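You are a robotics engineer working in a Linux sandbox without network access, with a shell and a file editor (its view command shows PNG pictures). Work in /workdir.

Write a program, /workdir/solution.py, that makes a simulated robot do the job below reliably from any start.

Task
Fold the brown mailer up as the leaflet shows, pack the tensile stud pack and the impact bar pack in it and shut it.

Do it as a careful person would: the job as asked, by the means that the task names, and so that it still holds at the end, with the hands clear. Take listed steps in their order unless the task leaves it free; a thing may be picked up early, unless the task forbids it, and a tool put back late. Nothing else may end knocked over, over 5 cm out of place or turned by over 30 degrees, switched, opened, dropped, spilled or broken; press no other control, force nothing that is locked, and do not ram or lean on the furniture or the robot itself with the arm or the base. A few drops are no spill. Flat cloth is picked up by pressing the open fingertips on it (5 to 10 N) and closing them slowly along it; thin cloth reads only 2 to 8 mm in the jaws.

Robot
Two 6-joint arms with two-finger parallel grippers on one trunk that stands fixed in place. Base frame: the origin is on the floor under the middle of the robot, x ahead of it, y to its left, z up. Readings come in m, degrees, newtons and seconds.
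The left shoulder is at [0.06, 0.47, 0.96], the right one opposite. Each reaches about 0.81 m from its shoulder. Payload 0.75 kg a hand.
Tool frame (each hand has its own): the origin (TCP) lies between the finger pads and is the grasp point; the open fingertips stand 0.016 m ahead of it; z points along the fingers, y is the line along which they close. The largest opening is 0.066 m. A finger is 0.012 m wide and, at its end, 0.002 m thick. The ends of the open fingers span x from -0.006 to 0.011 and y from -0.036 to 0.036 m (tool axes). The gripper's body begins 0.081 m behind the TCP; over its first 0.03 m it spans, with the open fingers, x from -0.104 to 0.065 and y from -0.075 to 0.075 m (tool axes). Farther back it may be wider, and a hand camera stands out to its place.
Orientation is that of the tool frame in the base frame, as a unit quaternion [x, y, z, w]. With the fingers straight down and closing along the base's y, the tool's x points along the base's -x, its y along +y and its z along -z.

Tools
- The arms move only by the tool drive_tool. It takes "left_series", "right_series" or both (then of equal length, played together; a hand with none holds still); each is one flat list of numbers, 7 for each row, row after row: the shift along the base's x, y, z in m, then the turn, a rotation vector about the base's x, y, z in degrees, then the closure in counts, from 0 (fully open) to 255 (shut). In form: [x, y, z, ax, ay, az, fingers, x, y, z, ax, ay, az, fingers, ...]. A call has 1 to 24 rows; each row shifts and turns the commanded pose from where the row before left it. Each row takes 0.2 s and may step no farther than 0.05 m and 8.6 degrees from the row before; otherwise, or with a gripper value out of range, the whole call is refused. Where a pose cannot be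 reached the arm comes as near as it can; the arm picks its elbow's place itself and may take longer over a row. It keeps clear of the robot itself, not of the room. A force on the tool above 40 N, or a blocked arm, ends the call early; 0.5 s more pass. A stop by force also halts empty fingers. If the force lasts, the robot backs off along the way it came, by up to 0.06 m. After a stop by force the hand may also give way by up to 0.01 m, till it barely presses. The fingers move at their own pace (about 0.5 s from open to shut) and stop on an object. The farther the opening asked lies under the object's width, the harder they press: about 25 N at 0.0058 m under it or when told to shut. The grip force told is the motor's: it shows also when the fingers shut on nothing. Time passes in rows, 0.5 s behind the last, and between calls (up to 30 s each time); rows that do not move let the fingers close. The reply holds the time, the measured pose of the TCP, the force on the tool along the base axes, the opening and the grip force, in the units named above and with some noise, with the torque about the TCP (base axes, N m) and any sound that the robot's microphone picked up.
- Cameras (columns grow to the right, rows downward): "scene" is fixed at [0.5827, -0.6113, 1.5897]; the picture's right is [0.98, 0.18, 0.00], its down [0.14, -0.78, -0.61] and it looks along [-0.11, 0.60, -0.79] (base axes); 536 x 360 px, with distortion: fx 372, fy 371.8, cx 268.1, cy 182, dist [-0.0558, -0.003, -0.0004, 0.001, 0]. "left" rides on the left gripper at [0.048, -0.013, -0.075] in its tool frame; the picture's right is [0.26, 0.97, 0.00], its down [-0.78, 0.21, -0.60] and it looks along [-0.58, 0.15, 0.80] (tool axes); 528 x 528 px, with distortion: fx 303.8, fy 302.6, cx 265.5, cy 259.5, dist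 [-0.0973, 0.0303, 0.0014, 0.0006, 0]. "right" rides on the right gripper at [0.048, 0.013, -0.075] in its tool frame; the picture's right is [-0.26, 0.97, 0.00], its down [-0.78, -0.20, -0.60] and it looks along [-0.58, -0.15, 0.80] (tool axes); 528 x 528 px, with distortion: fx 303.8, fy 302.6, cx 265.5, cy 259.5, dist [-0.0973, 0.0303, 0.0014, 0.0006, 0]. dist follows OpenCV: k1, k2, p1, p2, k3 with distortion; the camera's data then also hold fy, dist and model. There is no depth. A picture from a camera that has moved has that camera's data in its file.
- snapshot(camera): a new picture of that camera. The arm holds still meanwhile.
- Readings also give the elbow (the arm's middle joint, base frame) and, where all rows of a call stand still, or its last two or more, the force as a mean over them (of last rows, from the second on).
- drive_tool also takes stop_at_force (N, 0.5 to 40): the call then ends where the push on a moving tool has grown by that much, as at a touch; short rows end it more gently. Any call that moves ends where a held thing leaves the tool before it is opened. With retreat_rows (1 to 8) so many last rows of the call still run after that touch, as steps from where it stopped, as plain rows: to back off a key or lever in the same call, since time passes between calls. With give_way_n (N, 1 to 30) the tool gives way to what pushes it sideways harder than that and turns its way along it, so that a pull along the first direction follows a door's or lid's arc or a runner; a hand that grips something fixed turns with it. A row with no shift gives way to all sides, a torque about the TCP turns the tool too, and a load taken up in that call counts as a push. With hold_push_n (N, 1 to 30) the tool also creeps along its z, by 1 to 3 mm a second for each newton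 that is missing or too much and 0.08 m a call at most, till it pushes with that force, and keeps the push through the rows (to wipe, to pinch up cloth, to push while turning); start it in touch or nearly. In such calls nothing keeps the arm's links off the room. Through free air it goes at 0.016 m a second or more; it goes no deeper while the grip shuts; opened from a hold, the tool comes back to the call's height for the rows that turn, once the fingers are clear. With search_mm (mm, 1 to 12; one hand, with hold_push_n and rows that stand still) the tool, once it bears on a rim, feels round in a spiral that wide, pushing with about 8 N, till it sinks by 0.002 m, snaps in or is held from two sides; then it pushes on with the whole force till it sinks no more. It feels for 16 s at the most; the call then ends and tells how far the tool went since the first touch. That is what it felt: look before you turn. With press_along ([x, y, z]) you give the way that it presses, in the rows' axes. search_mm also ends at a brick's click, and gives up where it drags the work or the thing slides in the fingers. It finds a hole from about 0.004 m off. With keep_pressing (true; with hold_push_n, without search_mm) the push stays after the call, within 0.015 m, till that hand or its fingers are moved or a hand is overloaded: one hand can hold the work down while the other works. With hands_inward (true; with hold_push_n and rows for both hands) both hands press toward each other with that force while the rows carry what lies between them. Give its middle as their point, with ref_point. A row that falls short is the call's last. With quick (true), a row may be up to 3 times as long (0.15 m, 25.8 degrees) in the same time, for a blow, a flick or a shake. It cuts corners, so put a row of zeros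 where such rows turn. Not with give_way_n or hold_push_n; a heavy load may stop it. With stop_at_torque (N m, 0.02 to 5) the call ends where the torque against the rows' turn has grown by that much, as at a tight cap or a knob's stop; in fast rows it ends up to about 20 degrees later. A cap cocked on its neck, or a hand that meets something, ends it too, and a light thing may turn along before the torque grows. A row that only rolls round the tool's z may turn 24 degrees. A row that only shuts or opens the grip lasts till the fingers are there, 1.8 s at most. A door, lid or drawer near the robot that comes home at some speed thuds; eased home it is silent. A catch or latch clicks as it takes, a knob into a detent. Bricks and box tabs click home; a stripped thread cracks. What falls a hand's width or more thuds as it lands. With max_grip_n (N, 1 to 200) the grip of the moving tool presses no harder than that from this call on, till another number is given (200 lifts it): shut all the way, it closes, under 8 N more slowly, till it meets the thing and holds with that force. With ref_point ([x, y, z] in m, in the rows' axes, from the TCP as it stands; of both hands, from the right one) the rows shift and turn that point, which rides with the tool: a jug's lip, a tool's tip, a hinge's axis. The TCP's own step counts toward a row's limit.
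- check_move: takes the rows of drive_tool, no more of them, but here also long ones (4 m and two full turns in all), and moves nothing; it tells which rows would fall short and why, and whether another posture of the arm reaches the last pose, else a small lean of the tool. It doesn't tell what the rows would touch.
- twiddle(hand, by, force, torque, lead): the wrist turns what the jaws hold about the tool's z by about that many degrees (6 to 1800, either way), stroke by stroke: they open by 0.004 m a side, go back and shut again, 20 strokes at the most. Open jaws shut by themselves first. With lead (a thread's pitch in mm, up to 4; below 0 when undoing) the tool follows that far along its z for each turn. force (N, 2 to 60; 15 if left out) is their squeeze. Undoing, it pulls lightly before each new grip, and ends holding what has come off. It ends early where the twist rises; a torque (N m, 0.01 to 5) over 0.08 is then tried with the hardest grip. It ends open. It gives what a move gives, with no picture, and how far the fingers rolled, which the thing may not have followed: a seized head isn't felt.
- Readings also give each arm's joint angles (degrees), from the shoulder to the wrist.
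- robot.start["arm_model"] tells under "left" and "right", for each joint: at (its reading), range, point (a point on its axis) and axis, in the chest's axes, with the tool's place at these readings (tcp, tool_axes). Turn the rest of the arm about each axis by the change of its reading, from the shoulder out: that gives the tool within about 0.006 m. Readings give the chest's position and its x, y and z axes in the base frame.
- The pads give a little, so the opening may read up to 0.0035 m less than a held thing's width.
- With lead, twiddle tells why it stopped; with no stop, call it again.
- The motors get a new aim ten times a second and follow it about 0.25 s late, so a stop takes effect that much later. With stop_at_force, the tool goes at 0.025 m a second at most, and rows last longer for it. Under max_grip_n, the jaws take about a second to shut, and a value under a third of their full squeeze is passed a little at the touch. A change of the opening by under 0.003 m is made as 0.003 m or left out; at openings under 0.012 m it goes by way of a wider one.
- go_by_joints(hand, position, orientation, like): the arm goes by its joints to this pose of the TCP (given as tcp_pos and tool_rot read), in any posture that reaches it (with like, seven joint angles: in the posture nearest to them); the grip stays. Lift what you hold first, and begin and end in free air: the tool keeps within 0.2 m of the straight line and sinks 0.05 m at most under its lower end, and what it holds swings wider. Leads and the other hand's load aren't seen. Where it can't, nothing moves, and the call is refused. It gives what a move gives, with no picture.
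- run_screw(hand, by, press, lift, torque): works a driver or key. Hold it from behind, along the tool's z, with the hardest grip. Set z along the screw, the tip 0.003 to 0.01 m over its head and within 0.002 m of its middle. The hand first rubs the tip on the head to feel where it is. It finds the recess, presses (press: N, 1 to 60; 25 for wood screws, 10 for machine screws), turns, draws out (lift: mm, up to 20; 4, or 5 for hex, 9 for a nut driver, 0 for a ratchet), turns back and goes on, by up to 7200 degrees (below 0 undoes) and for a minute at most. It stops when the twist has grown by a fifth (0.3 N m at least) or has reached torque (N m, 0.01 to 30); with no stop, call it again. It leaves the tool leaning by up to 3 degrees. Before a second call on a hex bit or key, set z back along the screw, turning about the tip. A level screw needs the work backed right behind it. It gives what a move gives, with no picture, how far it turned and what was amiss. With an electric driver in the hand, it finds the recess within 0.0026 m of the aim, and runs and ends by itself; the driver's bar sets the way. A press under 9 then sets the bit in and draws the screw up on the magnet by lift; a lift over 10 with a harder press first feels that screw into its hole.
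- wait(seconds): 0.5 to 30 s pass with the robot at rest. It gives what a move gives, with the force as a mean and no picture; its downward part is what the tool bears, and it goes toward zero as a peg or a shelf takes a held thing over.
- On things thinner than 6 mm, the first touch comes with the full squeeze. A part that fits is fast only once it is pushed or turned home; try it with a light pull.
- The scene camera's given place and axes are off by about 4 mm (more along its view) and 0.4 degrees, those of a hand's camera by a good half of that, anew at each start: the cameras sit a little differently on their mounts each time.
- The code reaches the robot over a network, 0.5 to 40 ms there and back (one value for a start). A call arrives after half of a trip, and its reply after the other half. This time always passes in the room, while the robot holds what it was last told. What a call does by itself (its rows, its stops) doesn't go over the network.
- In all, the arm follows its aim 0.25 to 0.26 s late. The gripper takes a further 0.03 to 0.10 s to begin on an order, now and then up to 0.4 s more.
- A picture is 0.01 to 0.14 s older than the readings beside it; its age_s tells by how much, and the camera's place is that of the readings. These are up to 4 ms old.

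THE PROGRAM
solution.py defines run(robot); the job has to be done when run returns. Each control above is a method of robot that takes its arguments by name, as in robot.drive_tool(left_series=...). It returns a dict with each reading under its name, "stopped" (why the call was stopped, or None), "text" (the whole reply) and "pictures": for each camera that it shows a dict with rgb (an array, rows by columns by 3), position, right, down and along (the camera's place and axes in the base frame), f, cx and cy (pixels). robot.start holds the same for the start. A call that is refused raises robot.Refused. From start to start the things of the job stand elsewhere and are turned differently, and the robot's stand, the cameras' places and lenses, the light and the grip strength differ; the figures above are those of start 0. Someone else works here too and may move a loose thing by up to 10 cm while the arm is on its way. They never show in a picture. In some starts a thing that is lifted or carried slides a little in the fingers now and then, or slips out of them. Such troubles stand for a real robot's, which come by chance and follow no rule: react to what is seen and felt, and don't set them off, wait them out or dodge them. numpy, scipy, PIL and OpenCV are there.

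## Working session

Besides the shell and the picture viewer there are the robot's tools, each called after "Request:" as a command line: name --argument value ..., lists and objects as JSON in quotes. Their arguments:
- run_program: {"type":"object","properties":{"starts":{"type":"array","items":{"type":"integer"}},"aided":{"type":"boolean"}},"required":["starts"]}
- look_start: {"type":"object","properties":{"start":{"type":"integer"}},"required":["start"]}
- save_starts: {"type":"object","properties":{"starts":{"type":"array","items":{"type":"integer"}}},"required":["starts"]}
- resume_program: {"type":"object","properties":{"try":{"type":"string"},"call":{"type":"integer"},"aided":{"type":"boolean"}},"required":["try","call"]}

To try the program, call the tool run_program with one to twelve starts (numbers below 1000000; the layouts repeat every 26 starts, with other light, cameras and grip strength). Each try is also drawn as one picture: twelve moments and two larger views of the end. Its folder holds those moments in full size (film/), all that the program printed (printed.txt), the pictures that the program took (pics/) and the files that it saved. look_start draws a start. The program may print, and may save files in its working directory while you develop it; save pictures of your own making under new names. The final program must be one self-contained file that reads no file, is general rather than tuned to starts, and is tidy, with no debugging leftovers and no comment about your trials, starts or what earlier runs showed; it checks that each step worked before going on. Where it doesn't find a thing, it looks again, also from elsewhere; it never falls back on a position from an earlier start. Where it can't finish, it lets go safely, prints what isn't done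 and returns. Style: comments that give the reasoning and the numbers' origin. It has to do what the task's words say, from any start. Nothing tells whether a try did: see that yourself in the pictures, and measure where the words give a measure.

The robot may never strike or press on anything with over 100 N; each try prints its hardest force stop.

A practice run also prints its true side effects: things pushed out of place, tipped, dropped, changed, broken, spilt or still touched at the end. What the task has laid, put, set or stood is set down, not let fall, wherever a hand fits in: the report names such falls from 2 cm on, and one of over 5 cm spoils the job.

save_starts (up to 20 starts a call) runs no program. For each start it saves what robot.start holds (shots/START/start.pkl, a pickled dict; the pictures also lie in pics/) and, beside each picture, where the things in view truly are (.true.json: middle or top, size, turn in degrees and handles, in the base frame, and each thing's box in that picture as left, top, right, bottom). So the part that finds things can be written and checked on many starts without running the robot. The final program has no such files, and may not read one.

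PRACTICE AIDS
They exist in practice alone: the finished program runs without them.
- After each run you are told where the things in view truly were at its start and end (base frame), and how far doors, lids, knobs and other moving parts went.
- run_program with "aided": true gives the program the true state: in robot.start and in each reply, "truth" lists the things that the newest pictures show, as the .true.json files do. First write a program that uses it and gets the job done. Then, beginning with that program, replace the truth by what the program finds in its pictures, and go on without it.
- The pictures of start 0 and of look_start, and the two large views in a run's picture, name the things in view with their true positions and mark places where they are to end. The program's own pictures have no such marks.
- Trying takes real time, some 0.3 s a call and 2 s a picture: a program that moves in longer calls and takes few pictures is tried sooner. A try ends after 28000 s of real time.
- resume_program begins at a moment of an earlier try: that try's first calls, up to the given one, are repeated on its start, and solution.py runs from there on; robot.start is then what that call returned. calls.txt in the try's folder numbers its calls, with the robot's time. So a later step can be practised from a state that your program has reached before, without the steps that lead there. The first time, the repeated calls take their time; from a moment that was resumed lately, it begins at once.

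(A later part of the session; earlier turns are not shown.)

View /workdir/view/m.png

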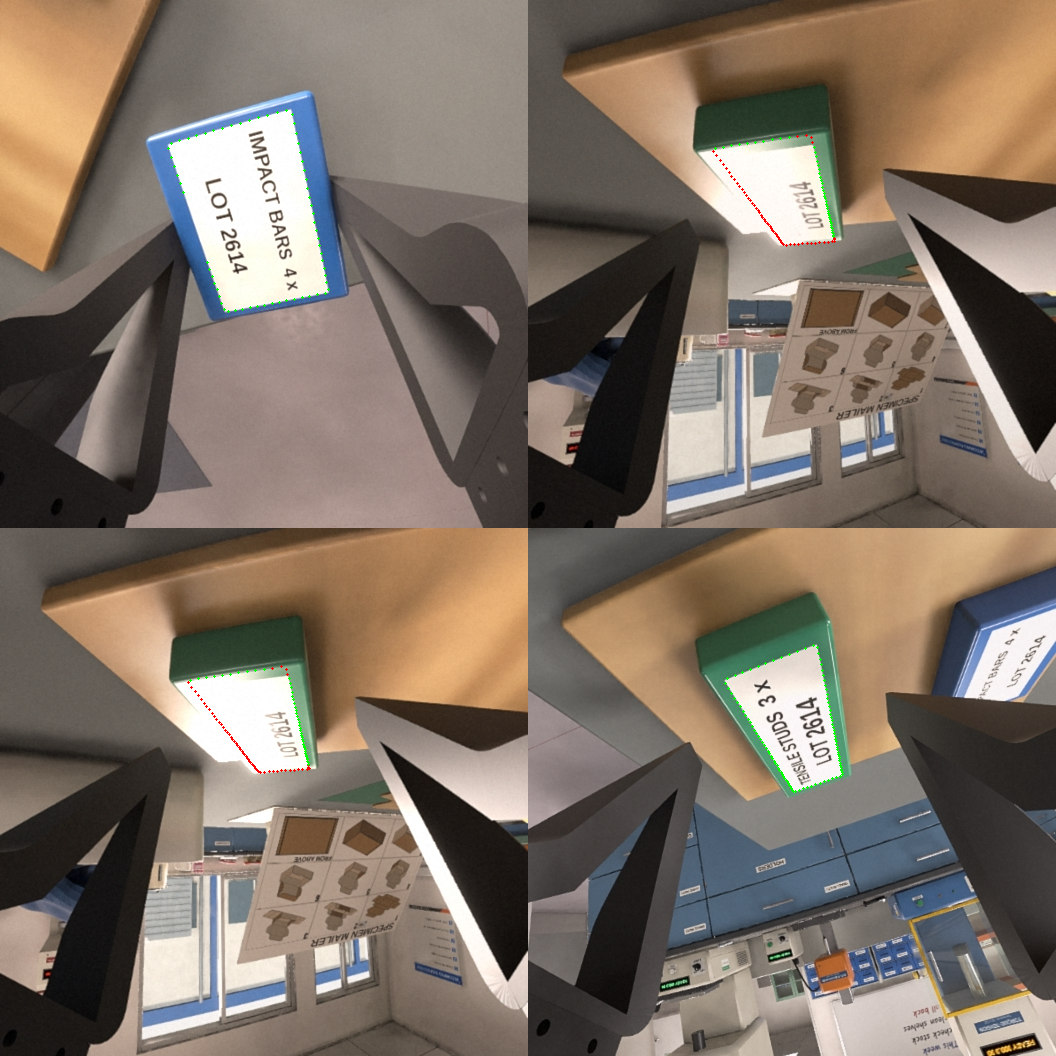

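```bash
cd /workdir && wc dev/*.py | tail -40 && cat b.sh ed.py sum.sh
```

```text
    11     40    717 dev/e5.py
     2      4     44 dev/e50.py
    15     36    833 dev/e51.py
     2     16    222 dev/e52.py
     4      9    159 dev/e53.py
     2      4     52 dev/e54.py
     2      4     68 dev/e55.py
     2      4     76 dev/e56.py
     2      9    165 dev/e57.py
     5     28    472 dev/e58.py
    13     50    802 dev/e59.py
    12     39   1025 dev/e6.py
    17     57   1276 dev/e7.py
    22     78   1661 dev/e8.py
    30    139   1809 dev/e9.py
    82    232   4921 dev/geo.py
    13     36    839 dev/handview.py
    21     69   1654 dev/id1.py
     9     22    561 dev/id2.py
    18     85   1254 dev/id3.py
    23    103   1703 dev/id4.py
    28     93   1752 dev/id5.py
   161    845  13690 dev/job.py
    42    147   2269 dev/lib0.py
    94    566   8389 dev/look.py
    14     36    801 dev/maps.py
    15     50    951 dev/maps2.py
    31    112   2321 dev/maps3.py
    19     87   1361 dev/off.py
   360   1744  28707 dev/ops.py
    63    152   3766 dev/outline.py
   127    778  10544 dev/packs.py
    69    291   4853 dev/plan.py
   135    616  10556 dev/plan2.py
   135    644  10937 dev/prim.py
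    11     40    707 dev/res.py
   130    730  11284 dev/see.py
    43    176   3774 dev/stage.py
    10     27    546 dev/util.py
  2613  11387 197999 total
# sh b.sh eN   or   sh b.sh r LAST (resume, run up to step LAST)
cd /workdir/dev
if [ "$1" = r ]; then (cat geo.py bot.py plan2.py ops.py see.py look.py packs.py stage.py job.py res.py; echo "def main(robot): job(resume(robot),'$2')") > /workdir/solution.py
else cat geo.py bot.py plan2.py ops.py see.py look.py packs.py stage.py job.py res.py $1.py > /workdir/solution.py; fi
def sub(f,a,b,n=1):
    s=open('/workdir/dev/'+f).read(); assert s.count(a)>=1,(f,a); open('/workdir/dev/'+f,'w').write(s.replace(a,b) if n==0 else s.replace(a,b,n))
def put(f,name,text):
    """replaces the def or class that begins with name (indentation included) by text"""
    L=open('/workdir/dev/'+f).read().split('\n'); i=[k for k,l in enumerate(L) if l.startswith(name)]; assert len(i)==1,(f,name,i); i=i[0]; ind=len(name)-len(name.lstrip()); j=i+1
    while j<len(L) and L[j].strip() and len(L[j])-len(L[j].lstrip())>ind: j+=1
    open('/workdir/dev/'+f,'w').write('\n'.join(L[:i]+(text.strip('\n').split('\n') if text else [])+L[j:]))
# sum.sh N : one line per step for the last N runs
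for d in $(ls -d /workdir/runs/* | tail -${1:-1}); do echo "$(basename $d): $(grep -E '^=====' $d/log.txt | awk '{printf "%s ", $2}')| $(grep -E '^(DONE|GAVE)' $d/log.txt | tail -1 | tr -d "',:" | cut -c1-${2:-60})"; grep -E '^(STOP|FAILED)' $d/log.txt | sed 's/File "[^"]*", //g; s/[^ ]*solution.py", //g; s/line [0-9]*, in //g' | cut -c1-150 | sed 's/^/    /'; done
```

```bash
cd /workdir && cat dev/geo.py dev/bot.py
```

```text
import re, numpy as np, cv2, pickle, json, copy, time
from scipy.spatial.transform import Rotation as Rot
from scipy import ndimage
from scipy.optimize import least_squares
np.set_printoptions(precision=2, suppress=True, linewidth=200)
EX,EY,EZ=np.eye(3)
def unit(v):
    v=np.asarray(v,float); return v/np.linalg.norm(v)
def rv(R): return np.degrees(Rot.from_matrix(R).as_rotvec())
def rot(v): return Rot.from_rotvec(np.radians(v)).as_matrix()
def pose(R=np.eye(3),p=(0,0,0)):
    T=np.eye(4); T[:3,:3]=R; T[:3,3]=p; return T
def inv(T): return pose(T[:3,:3].T,-T[:3,:3].T@T[:3,3])
def ap(T,P): return np.asarray(P,float)@T[:3,:3].T+T[:3,3]
def about(p,v):
    R=rot(v); p=np.asarray(p,float); return pose(R,p-R@p)
def frame(z,y):
    z=unit(z); y=np.asarray(y,float); y=unit(y-z*(y@z)); return np.column_stack([np.cross(y,z),y,z])
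DOWN=frame([0,0,-1],[0,1,0])

THICK=2.8
def mirror(half): return half+[(-x,y) for x,y in half[::-1]]
def build_panels():
    P={}
    def add(n,parent,hp,d,poly): P[n]=dict(parent=parent,at=np.array([*hp,0.]),axis=np.cross([*d,0.],EZ),out=np.array([*d,0.]),poly=np.array(poly,float))
    add('base',None,(0,0),(1,0),mirror([(98.3,-61.5),(98.3,61.5)]))
    add('front','base',(0,-61.5),(0,-1),mirror([(95.3,-61.5),(95.3,-120.4),(10.5,-120.4),(9.1,-115.2),(5.3,-111.3)])+[(0,-110)][:0])
    add('back','base',(0,61.5),(0,1),mirror([(95.3,61.5),(95.3,120.6)]))
    add('lid','back',(0,120.6),(0,1),mirror([(87.3,120.6),(87.3,240.1)]))
    add('tuck','lid',(0,240.1),(0,1),mirror([(82.5,240.1),(82.5,270.6),(80.8,279),(76.1,286.2),(68.9,290.9),(60.5,292.6)]))
    for s,k in((-1,'L'),(1,'R')):
        f=lambda poly,t=1:[(s*x,t*y) for x,y in poly]
        ear=[(94.9,64.3),(149,64.3),(152.5,68),(152.5,102.5),(128,116.5),(94.9,118.7)]
        add('fear'+k,'front',(s*94.9,-90),(s,0),f(ear,-1))
        add('bear'+k,'back',(s*94.9,90),(s,0),f(ear))
        add('outer'+k,'base',(s*98.3,0),(s,0),f([(98.3,-63),(157.4,-63),(157.4,63),(98.3,63)]))
        add('top'+k,'outer'+k,(s*157.4,0),(s,0),f([(157.4,-59.7),(164.1,-59.7),(164.1,59.7),(157.4,59.7)]))
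        add('inner'+k,'top'+k,(s*164.1,0),(s,0),f([(164.1,-59.7),(221.7,-56.5),(221.7,56.5),(164.1,59.7)]))
        add('wing'+k,'lid',(s*87,180),(s,0),f([(87,123),(100,125),(110,131.5),(120,142.5),(130,157.5),(137.2,173),(137.2,215.8),(87,233.7)]))
    return P
PANELS=build_panels(); NAMES=list(PANELS); HINGES=NAMES[1:]
SLOTS=[np.array([(s*89.6,t*19.6),(s*93.7,t*19.6),(s*93.7,t*44.8),(s*89.6,t*44.8)]) for s in(-1,1) for t in(-1,1)]
def panel_poses(B,ang):
    T={'base':B}
    for n in HINGES:
        p=PANELS[n]; T[n]=T[p['parent']]@about(p['at'],p['axis']*ang.get(n,0.))
    return T
class Cam:
    def __init__(s,pic):
        s.rgb=pic['rgb']; s.size=s.rgb.shape[1::-1]; s.free=None; s.arms=(); R=np.column_stack([pic['right'],pic['down'],pic['along']]); U,_,V=np.linalg.svd(R)
        s.T0=pose(U@V,np.array(pic['position'])*1000); s.T=s.T0.copy()
        s.K=np.array([[pic['f'],0,pic['cx']],[0,pic.get('fy',pic['f']),pic['cy']],[0,0,1.]]); s.dist=np.array(pic.get('dist',np.zeros(5)),float)
    def px(s,P):
        Q=ap(inv(s.T),P); z=np.maximum(Q[...,2],1e-3); x=Q[...,0]/z; y=Q[...,1]/z; r=x*x+y*y; k1,k2,p1,p2,k3=s.dist
        r=np.minimum(r,2.5); g=1+k1*r+k2*r*r+k3*r**3
        return np.stack([s.K[0,0]*(x*g+2*p1*x*y+p2*(r+2*x*x))+s.K[0,2],s.K[1,1]*(y*g+p1*(r+2*y*y)+2*p2*x*y)+s.K[1,2]],-1)
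def samp(im,uv): return cv2.remap(im,uv[...,0].astype(np.float32),uv[...,1].astype(np.float32),cv2.INTER_LINEAR,borderMode=cv2.BORDER_REPLICATE)
class Chain:
    def __init__(s,m,chest=(0,0,960.)):
        j=[0,1,3,4,5,6]; s.at=np.array(m['at'])[j]; s.lim=np.array(m['range'])[j]
        s.pt=np.array(m['point'])[j]*1000+chest; s.ax=np.array([unit(m['axis'][k]) for k in j])
        U,_,V=np.linalg.svd(np.array(m['tool_axes']).T); s.T0=pose(U@V,np.array(m['tcp'])*1000+chest)
    def moved(s,X):
        c=copy.copy(s); c.pt=ap(X,s.pt); c.ax=s.ax@X[:3,:3].T; c.T0=X@s.T0; return c
    def fk(s,q,full=False):
        T=np.eye(4); pts=[]; axs=[]
        for p,a,d in zip(s.pt,s.ax,q-s.at):
            pts.append(ap(T,p)); axs.append(T[:3,:3]@a); T=T@about(p,a*d)
        return (T@s.T0,np.array(pts),np.array(axs)) if full else T@s.T0
    def jac(s,q):
        T,p,a=s.fk(q,True); return T,np.vstack([np.cross(a,T[:3,3]-p).T*np.pi/180,a.T])
    def ik(s,T,q):
        q=np.array(q,float)
        for _ in range(60):
            A,J=s.jac(q); e=np.r_[(T-A)[:3,3],rv(T[:3,:3]@A[:3,:3].T)]
            if abs(e).max()<1e-3: break
            d=np.linalg.solve(J.T@J+1e-4*np.eye(6),J.T@e); q+=d/max(1,abs(d).max()/15)
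        return q,abs(e).max()
    def grav(s,q):
        T,p,a=s.fk(q,True); u=unit(p[2]-p[1])
        L=[(p[1]+226*u-24*np.cross(a[1],u),.8,1),(p[2]+(p[4]-p[2])*.49,1.11,2),(ap(T,[0,0,-106]),1.12,5)]
        return sum(np.einsum('ij,ij->i',np.cross(c-p,-EZ*9.81e-3*m),a)*(np.arange(6)<=last) for c,m,last in L)
HANDS=('left','right'); JI=[0,1,3,4,5,6]
SHORT={'front wall':'front','back wall':'back','lid':'lid','tuck flap':'tuck'}
for s_,k_ in(('left','L'),('right','R')):
    SHORT.update({s_+' front ear':'fear'+k_,s_+' back ear':'bear'+k_,s_+' outer wall':'outer'+k_,s_+' wall top':'top'+k_,s_+' inner wall':'inner'+k_,s_+' lid wing':'wing'+k_})
TIP=np.array([4.5,0,16.]); DELTA=np.array([.2,.85,.55,.25,.15,.4])
KP=np.array([1.45,4.6,4.3,.5,1.25,.2])
SH={'left':np.array([60,470,960.]),'right':np.array([60,-470,960.])}
LOGF=open('log.txt','w')
def log(*a): print(*a,file=LOGF,flush=True)
def interp(A,B,u): return pose(rot(rv(B[:3,:3]@A[:3,:3].T)*u)@A[:3,:3],A[:3,3]+u*(B-A)[:3,3])
def at(p,z,y,tip=TIP):
    R=frame(z,y); return pose(R,np.asarray(p,float)-R@tip)
def dirn(az,el):
    a,e=np.radians([az,el]); return np.array([np.cos(a)*np.cos(e),np.sin(a)*np.cos(e),-np.sin(e)])
def cnt(w): return float(np.clip(255*(1-w/66),0,255))
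def hor(az): return dirn(az,0)
SAG=np.array([0,.118,.132,.36,.36,0]); F0=np.array([.305,.219,.391,.111,.096,.324]); F1=np.array([0,.4,.11,.3,.26,0])
class Stop(Exception): pass
class Saver(pickle.Pickler):
    def persistent_id(s,o): return o.__name__ if isinstance(o,type) and o.__name__ in('Arm','Chain','Cam','Pack','Mailer','Shape','Label') else None
    def reducer_override(s,o): return (object.__new__,(type(o),),{k:v for k,v in vars(o).items() if k not in('soft','M')}) if type(o).__name__ in('Arm','Chain','Cam','Pack','Mailer','Shape','Label') else NotImplemented
class Loader(pickle.Unpickler):
    def persistent_load(s,n): return globals()[n]
def dump(o,f):
    with open(f,'wb') as F: Saver(F).dump(o)
def load(f): return Loader(open(f,'rb')).load()
class Arm:
    pt=TIP; pinching=lost=False
    def __init__(s,h,st):
        s.h=h; s.ch=s.told=Chain(st['arm_model'][h]); s.off=np.zeros(6); s.s=np.zeros(6); s.read(st)
        s.cmd=s.C=s.Tr.copy(); s.qd=s.q.copy(); s.g=0; s.lens=Cam(st['pictures'][h]); s.lens.rgb=None; s.HE=inv(s.Tr)@s.lens.T0
        s.x=np.c_[np.zeros(6),np.ones(6)]; s.P=np.tile(np.diag([.2**2,.25**2]),(6,1,1)); s.f=np.zeros(3); s.qh=s.q.copy(); s.run=np.zeros(6); s.way=0.; s.fr=F0
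    def read(s,r):
        h=s.h; s.Tr=pose(Rot.from_quat(r[h+'_tool_rot']).as_matrix(),np.array(r[h+'_tcp_pos'])*1000)
        q=np.array(r[h+'_joint angles'])[JI]; A,J=s.told.jac(q); W=np.array([10,10,10,15,15,15.])
        e=np.r_[(s.Tr-A)[:3,3],rv(s.Tr[:3,:3]@A[:3,:3].T)]*W; J=J*W[:,None]
        s.q=q+np.linalg.solve(J.T@J+900*np.eye(6),J.T@e); s.F=np.array(r[h+'_contact_force']); s.w=r[h+'_grip_width']*1000; s.squeeze=r[h+'_grip_force']
    @property
    def T(s): return s.ch.fk(s.q+s.off)
    @property
    def width(s): return 66*(1-s.g/255)
    @property
    def goal(s): return s.ch.fk(s.qd+s.off)
    @property
    def force(s):
        T,p,a=s.ch.fk(s.q+s.off,True); J=np.cross(a,ap(T,s.pt)-p)/1000; W=1/(KP*np.array([.15,.5,.4,.3,.25,.3]))
        return s.f+np.linalg.lstsq(J*W[:,None],KP*(s.qd-s.q)*W,rcond=None)[0]
    def row(s,T):
        q,e=s.ch.ik(T,s.qd+s.off); q=q-s.off
        if e>.5 or (q<s.ch.lim[:,0]).any() or (q>s.ch.lim[:,1]).any(): raise RuntimeError(f'{s.h} unreachable {T[:3,3]} {q} {e}')
        return s.rowq(q)
    def rowq(s,q):
        d=q-s.qh; mv=abs(d)>[.03,.03,.04,.1,.1,.2]; sg=np.where(mv,np.sign(d),s.s)
        s.run=np.where(sg==s.s,s.run,0)+abs(d)*mv; s.s=sg; s.qh=np.where(mv,q,s.qh); s.way+=abs(q-s.qd)[:5].max(); s.qd=q; return s.send()
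    def lead(s):
        T,p,a=s.ch.fk(s.qd+s.off,True); push=np.einsum('ij,j->i',np.cross(a,ap(T,s.pt)-p),s.f)/1000/KP
        sag=-SAG*s.ch.grav(s.qd+s.off); s.fr=s.s*(F0+F1*abs(sag+push*SAG*KP)); return sag+s.x[:,0]+s.fr*s.x[:,1]+push
    def send(s):
        s.C=s.told.fk(s.qd+s.lead()); return s.stay()
    def stay(s): return s.C,s.g
    def halted(s):
        """at a stop the robot gives up its command and holds the arm where it is"""
        s.cmd=s.told.fk(s.q-SAG*s.ch.grav(s.q+s.off)); s.lost=True
    def rest(s): s.qd=s.q.copy(); s.qh=s.q.copy(); s.f=np.zeros(3); s.run*=0; s.C=s.cmd
    def learn(s):
        A,G=s.T,s.goal; e=np.linalg.norm(ap(A,TIP)-ap(G,TIP)); er=np.linalg.norm(rv(A[:3,:3]@G[:3,:3].T))
        if e>6 or er>2.5 or s.lost: log('  off aim',s.h,(ap(A,TIP)-ap(G,TIP)).round(),round(er,1),'lost'*s.lost)
        s.lost|=bool(e>14 or abs(s.x[:,0]).max()>1.5)
        if s.lost: s.qh=s.q.copy(); s.run*=0; return
        s.P[:,0,0]+=min(s.way,60)*.0005+.0002; s.way=0.
        for j in np.where(s.run>.3)[0]:
            H=np.array([1,s.fr[j]]); K=s.P[j]@H/(H@s.P[j]@H+[.09,.1,.15,.2,.17,.22][j]**2); s.x[j]+=K*np.clip(s.qd[j]-s.q[j],-.8,.8); s.P[j]-=np.outer(K,H@s.P[j])
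        s.qh=s.q.copy(); s.run*=0
class Bot:
    holder=None; things={}; clicks=presses=0; ease=1.; shy=0; pressed=carrying=False; busy=()
    def __init__(s,robot):
        s.r=robot; s.truth={}; s.true={}; s.ang=dict.fromkeys(HINGES,0.); s.n=0; s.scene=np.eye(4); s.latched=set(); s.packs=[]; s.packed=[]
        s.A={h:Arm(h,robot.start) for h in HANDS}; s.L,s.R=s.A['left'],s.A['right']; s.take(robot.start,0)
    def take(s,r,n=1):
        s.n+=n
        if 'left_tcp_pos' in r:
            for a in s.A.values(): a.read(r)
        s.fresh=[]
        for t in r.get('truth',[]):
            s.truth[t['name']]=t; k=SHORT.get(t['name'][13:])
            if k: s.true[k]=t['now']; s.fresh.append(k)
        odd=[l for l in r['text'].split('\n') if not any(k in l for k in('stops so far','time:','_tcp_pos','_tool_rot','_contact_force','_mean force','_ft_torque','_grip_','_joint angles','_elbow','joints allow','chest ','taken'))]
        s.clicks+=sum(l.count('click') for l in r['text'].split('\n') if l.startswith('heard')); s.time=r.get('time',getattr(s,'time',0))
        if odd and n and not r.get('stopped'): log('  ODD',s.n,odd)
        return r
    def mark(s,name):
        dump({k:v for k,v in vars(s).items() if k!='r'},f'state_{s.n}.pkl'); log('MARK',name,'call',s.n,'t',round(s.time))
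    @staticmethod
    def restore(robot,run,call):
        b=Bot.__new__(Bot); vars(b).update(load(f'/workdir/runs/{run}/state_{call}.pkl')); b.r=robot; b.take(robot.start,0); return b
    def B(s):
        m=s.truth['brown mailer']; return pose(rot([0,0,m['yaw']]),(m['centre'][0]*1000,m['centre'][1]*1000,741.4))
    def eye(s,h,T,w=66):
        """the hand's camera with the tool at T"""
        a=s.A[h]; o=s.A[OTHER[h]]; cam=copy.copy(a.lens); cam.T=T@a.HE; cam.free=finger_mask(cam,a.HE,w); cam.arms=swept(o,[(o.T,o.w)]); return cam
    def snap(s,c):
        pic=s.take(s.r.snapshot(camera=c))['pictures'][c]
        if c in s.A: a=s.A[c]; cam=s.eye(c,a.T,a.w); cam.q=a.q.copy(); cam.rgb=pic['rgb']
        else: cam=Cam(pic); cam.T=s.scene@cam.T; cam.arms=np.vstack([swept(a,[(a.T,a.w)]) for a in s.A.values()])
        cam.name=c; return cam
    def drive(s,aims,**kw):
        """plays the commands (for each hand a list of pose and closure) as rows of the allowed length"""
        path={h:[(s.A[h].cmd,0)] for h in aims}; step=lambda A,B:np.r_[(B-A)[:3,3]/1000,rv(B[:3,:3]@A[:3,:3].T)].round(7)
        for row in zip(*aims.values()):
            D=np.array([step(p[-1][0],C) for p,(C,g) in zip(path.values(),row)]); n=int(max(np.linalg.norm(D[:,:3],axis=1).max()/.049,np.linalg.norm(D[:,3:],axis=1).max()/8.5))+1
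            for p,(C,g) in zip(path.values(),row): p+=[(interp(p[-1][0],C,(k+1)/n),g) for k in range(n)]
        for i in range(0,len(p)-1,24):
            r=s.take(s.r.drive_tool(**{h+'_series':[float(x) for (A,_),(B,g) in zip(p[i:i+24],p[i+1:]) for x in(*step(A,B),g)] for h,p in path.items()},**kw))
            for h,p in path.items(): s.A[h].cmd=p[min(i+24,len(p)-1)][0]
            if r['stopped']:
                log('STOP',s.n,r['stopped'][:60],i,len(p)-1,[a.F.round() for a in s.A.values()])
                for a in s.A.values(): a.halted()
                if 'held thing' in r['stopped'] and not s.carrying:
                    k=min(i+int(re.search(r'row (\d+)',r['stopped'])[1])+1,len(p)-1); return s.drive({h:path[h][k:] if h in path else [a.stay()]*(len(p)-k) for h,a in s.A.items()},**kw)
                for a in s.A.values(): a.rest()
                s.ease=max(.7,s.ease*.87); raise Stop()
            short=re.findall(r"(left|right) hand out of reach[^(]*\(row (\d+): ([^;]*); short by ([\d.]+) m and ([\d.]+) deg",r['text'])
            if short:
                k=i+int(short[0][1])
                for h,p in path.items(): s.A[h].cmd=p[k][0]
                for h,_,_,m,d in short:
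                    a=s.A[h]; D=step(a.cmd,path[h][k-1][0]); cut=lambda v,most:v*min(1,float(most)/(np.linalg.norm(v)+1e-9)); a.cmd=pose(rot(cut(D[3:],d))@a.cmd[:3,:3],a.cmd[:3,3]+cut(D[:3],m)*1000); a.lost=True
                if all('posture' in t and float(m)<.004 and float(d)<7 for _,_,t,m,d in short): return s.drive({h:p[k+1:] for h,p in path.items()},**kw) if k<len(p)-1 else r
                for h in path: s.A[h].rest()
                s.shy+=6; raise Stop()
        return r
    def go(s,left=None,right=None,v=150.,w=30.,hold=0,g={},free=True,**kw):
        P={h:[t if isinstance(t,tuple) else (t,None,None) for t in (T if isinstance(T,list) else [T])] for h,T in(('left',left),('right',right)) if T is not None}
        m=max(len(p) for p in P.values()); P={h:p+[p[-1]]*(m-len(p)) for h,p in P.items()}; rows={h:[] for h in P}
        for h in P: s.A[h].g=g.get(h,s.A[h].g)
        for k in range(m):
            S={h:s.A[h].goal for h in P}
            n=max(1,*[int(np.ceil(max(np.linalg.norm(ap(P[h][k][0],TIP)-ap(S[h],TIP))/v,np.linalg.norm(rv(P[h][k][0][:3,:3]@S[h][:3,:3].T))/w)*5-1e-6)) for h in P])
            for h in P:
                a=s.A[h]; T,f,wd=P[h][k]; f0,g0=a.f,a.g; E=pose(p=a.pt)
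                for u in (np.arange(n)+1)/n:
                    if f is not None: a.f=f0+u*(s.B0[:3,:3]@np.array(f,float)-f0)
                    if wd is not None: a.g=g0+u*(cnt(wd)-g0)
                    rows[h].append(a.row(interp(S[h]@E,T@E,u)@inv(E)))
                    if s.holder and s.holder[0] not in P:
                        o=s.A[s.holder[0]]; o.f=-EZ*s.holder[1]-.7*a.f*[1,1,0]; rows.setdefault(o.h,[]).append(o.send())
        for h in rows: rows[h]+=[s.A[h].stay()]*hold
        r=s.drive(rows,**kw)
        if free:
            for h in P: s.A[h].learn()
        return r
    def settle(s,*hands,tol=1.2,n=3):
        for _ in range(n):
            H=[h for h in hands if np.linalg.norm(ap(s.A[h].T,TIP)-ap(s.A[h].goal,TIP))>tol]
            if not H: break
            s.drive({h:[s.A[h].rowq(s.A[h].qd)] for h in H})
            for h in H: a=s.A[h]; a.run+=.3*(a.run>0); a.learn()
    def sync(s,h):
        a=s.A[h]
        for T in(pose(p=d)@a.Tr for d in(EZ*15,-a.Tr[:3,2]*30,EZ*30+unit(SH[h]-a.Tr[:3,3])*30)):
            try: s.take(s.r.go_by_joints(hand=h,position=[float(x) for x in T[:3,3]/1000],orientation=[float(x) for x in Rot.from_matrix(T[:3,:3]).as_quat()],like=[float(x) for x in np.insert(a.q,2,0)]))
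            except s.r.Refused as e: log('  refused',e); s.n+=1; continue
            a.cmd=T; a.rest(); a.lost=False; a.x[:,0]=0; a.P[:,0]=a.P[:,:,0]=0; a.P[:,0,0]=.04; return
    def grip(s,h,g,n=3,**kw):
        s.A[h].g=g; return s.drive({h:[s.A[h].stay()]*n},**kw)
    def tip(s,h,tip=None): return ap(inv(s.B0)@s.A[h].T,s.A[h].pt if tip is None else tip)
    def say(s,tag,*names,hands=HANDS):
        m=s.truth.get('brown mailer',dict(centre=s.B0[:3,3]/1000,yaw=0,tilt=0)); d=ap(inv(s.B0),np.array(m['centre'])*1000)
        log(s.n,tag,*[f'{h[0]} tip {s.tip(h).round(1)} err {(s.tip(h)-ap(inv(s.B0)@s.A[h].goal,s.A[h].pt)).round(1)} P {(s.B0[:3,:3].T@s.A[h].force).round(1)}' for h in hands],'raw',*[round(np.linalg.norm(a.F)) for a in s.A.values()],'box',d.round(0),m['yaw'],m['tilt'],*[f"{n}={s.true.get(n)}{'' if n in s.fresh else '?'}" for n in names])
PARK={'left':pose(DOWN,[330,300,1020]),'right':pose(DOWN,[330,-300,1020])}
```

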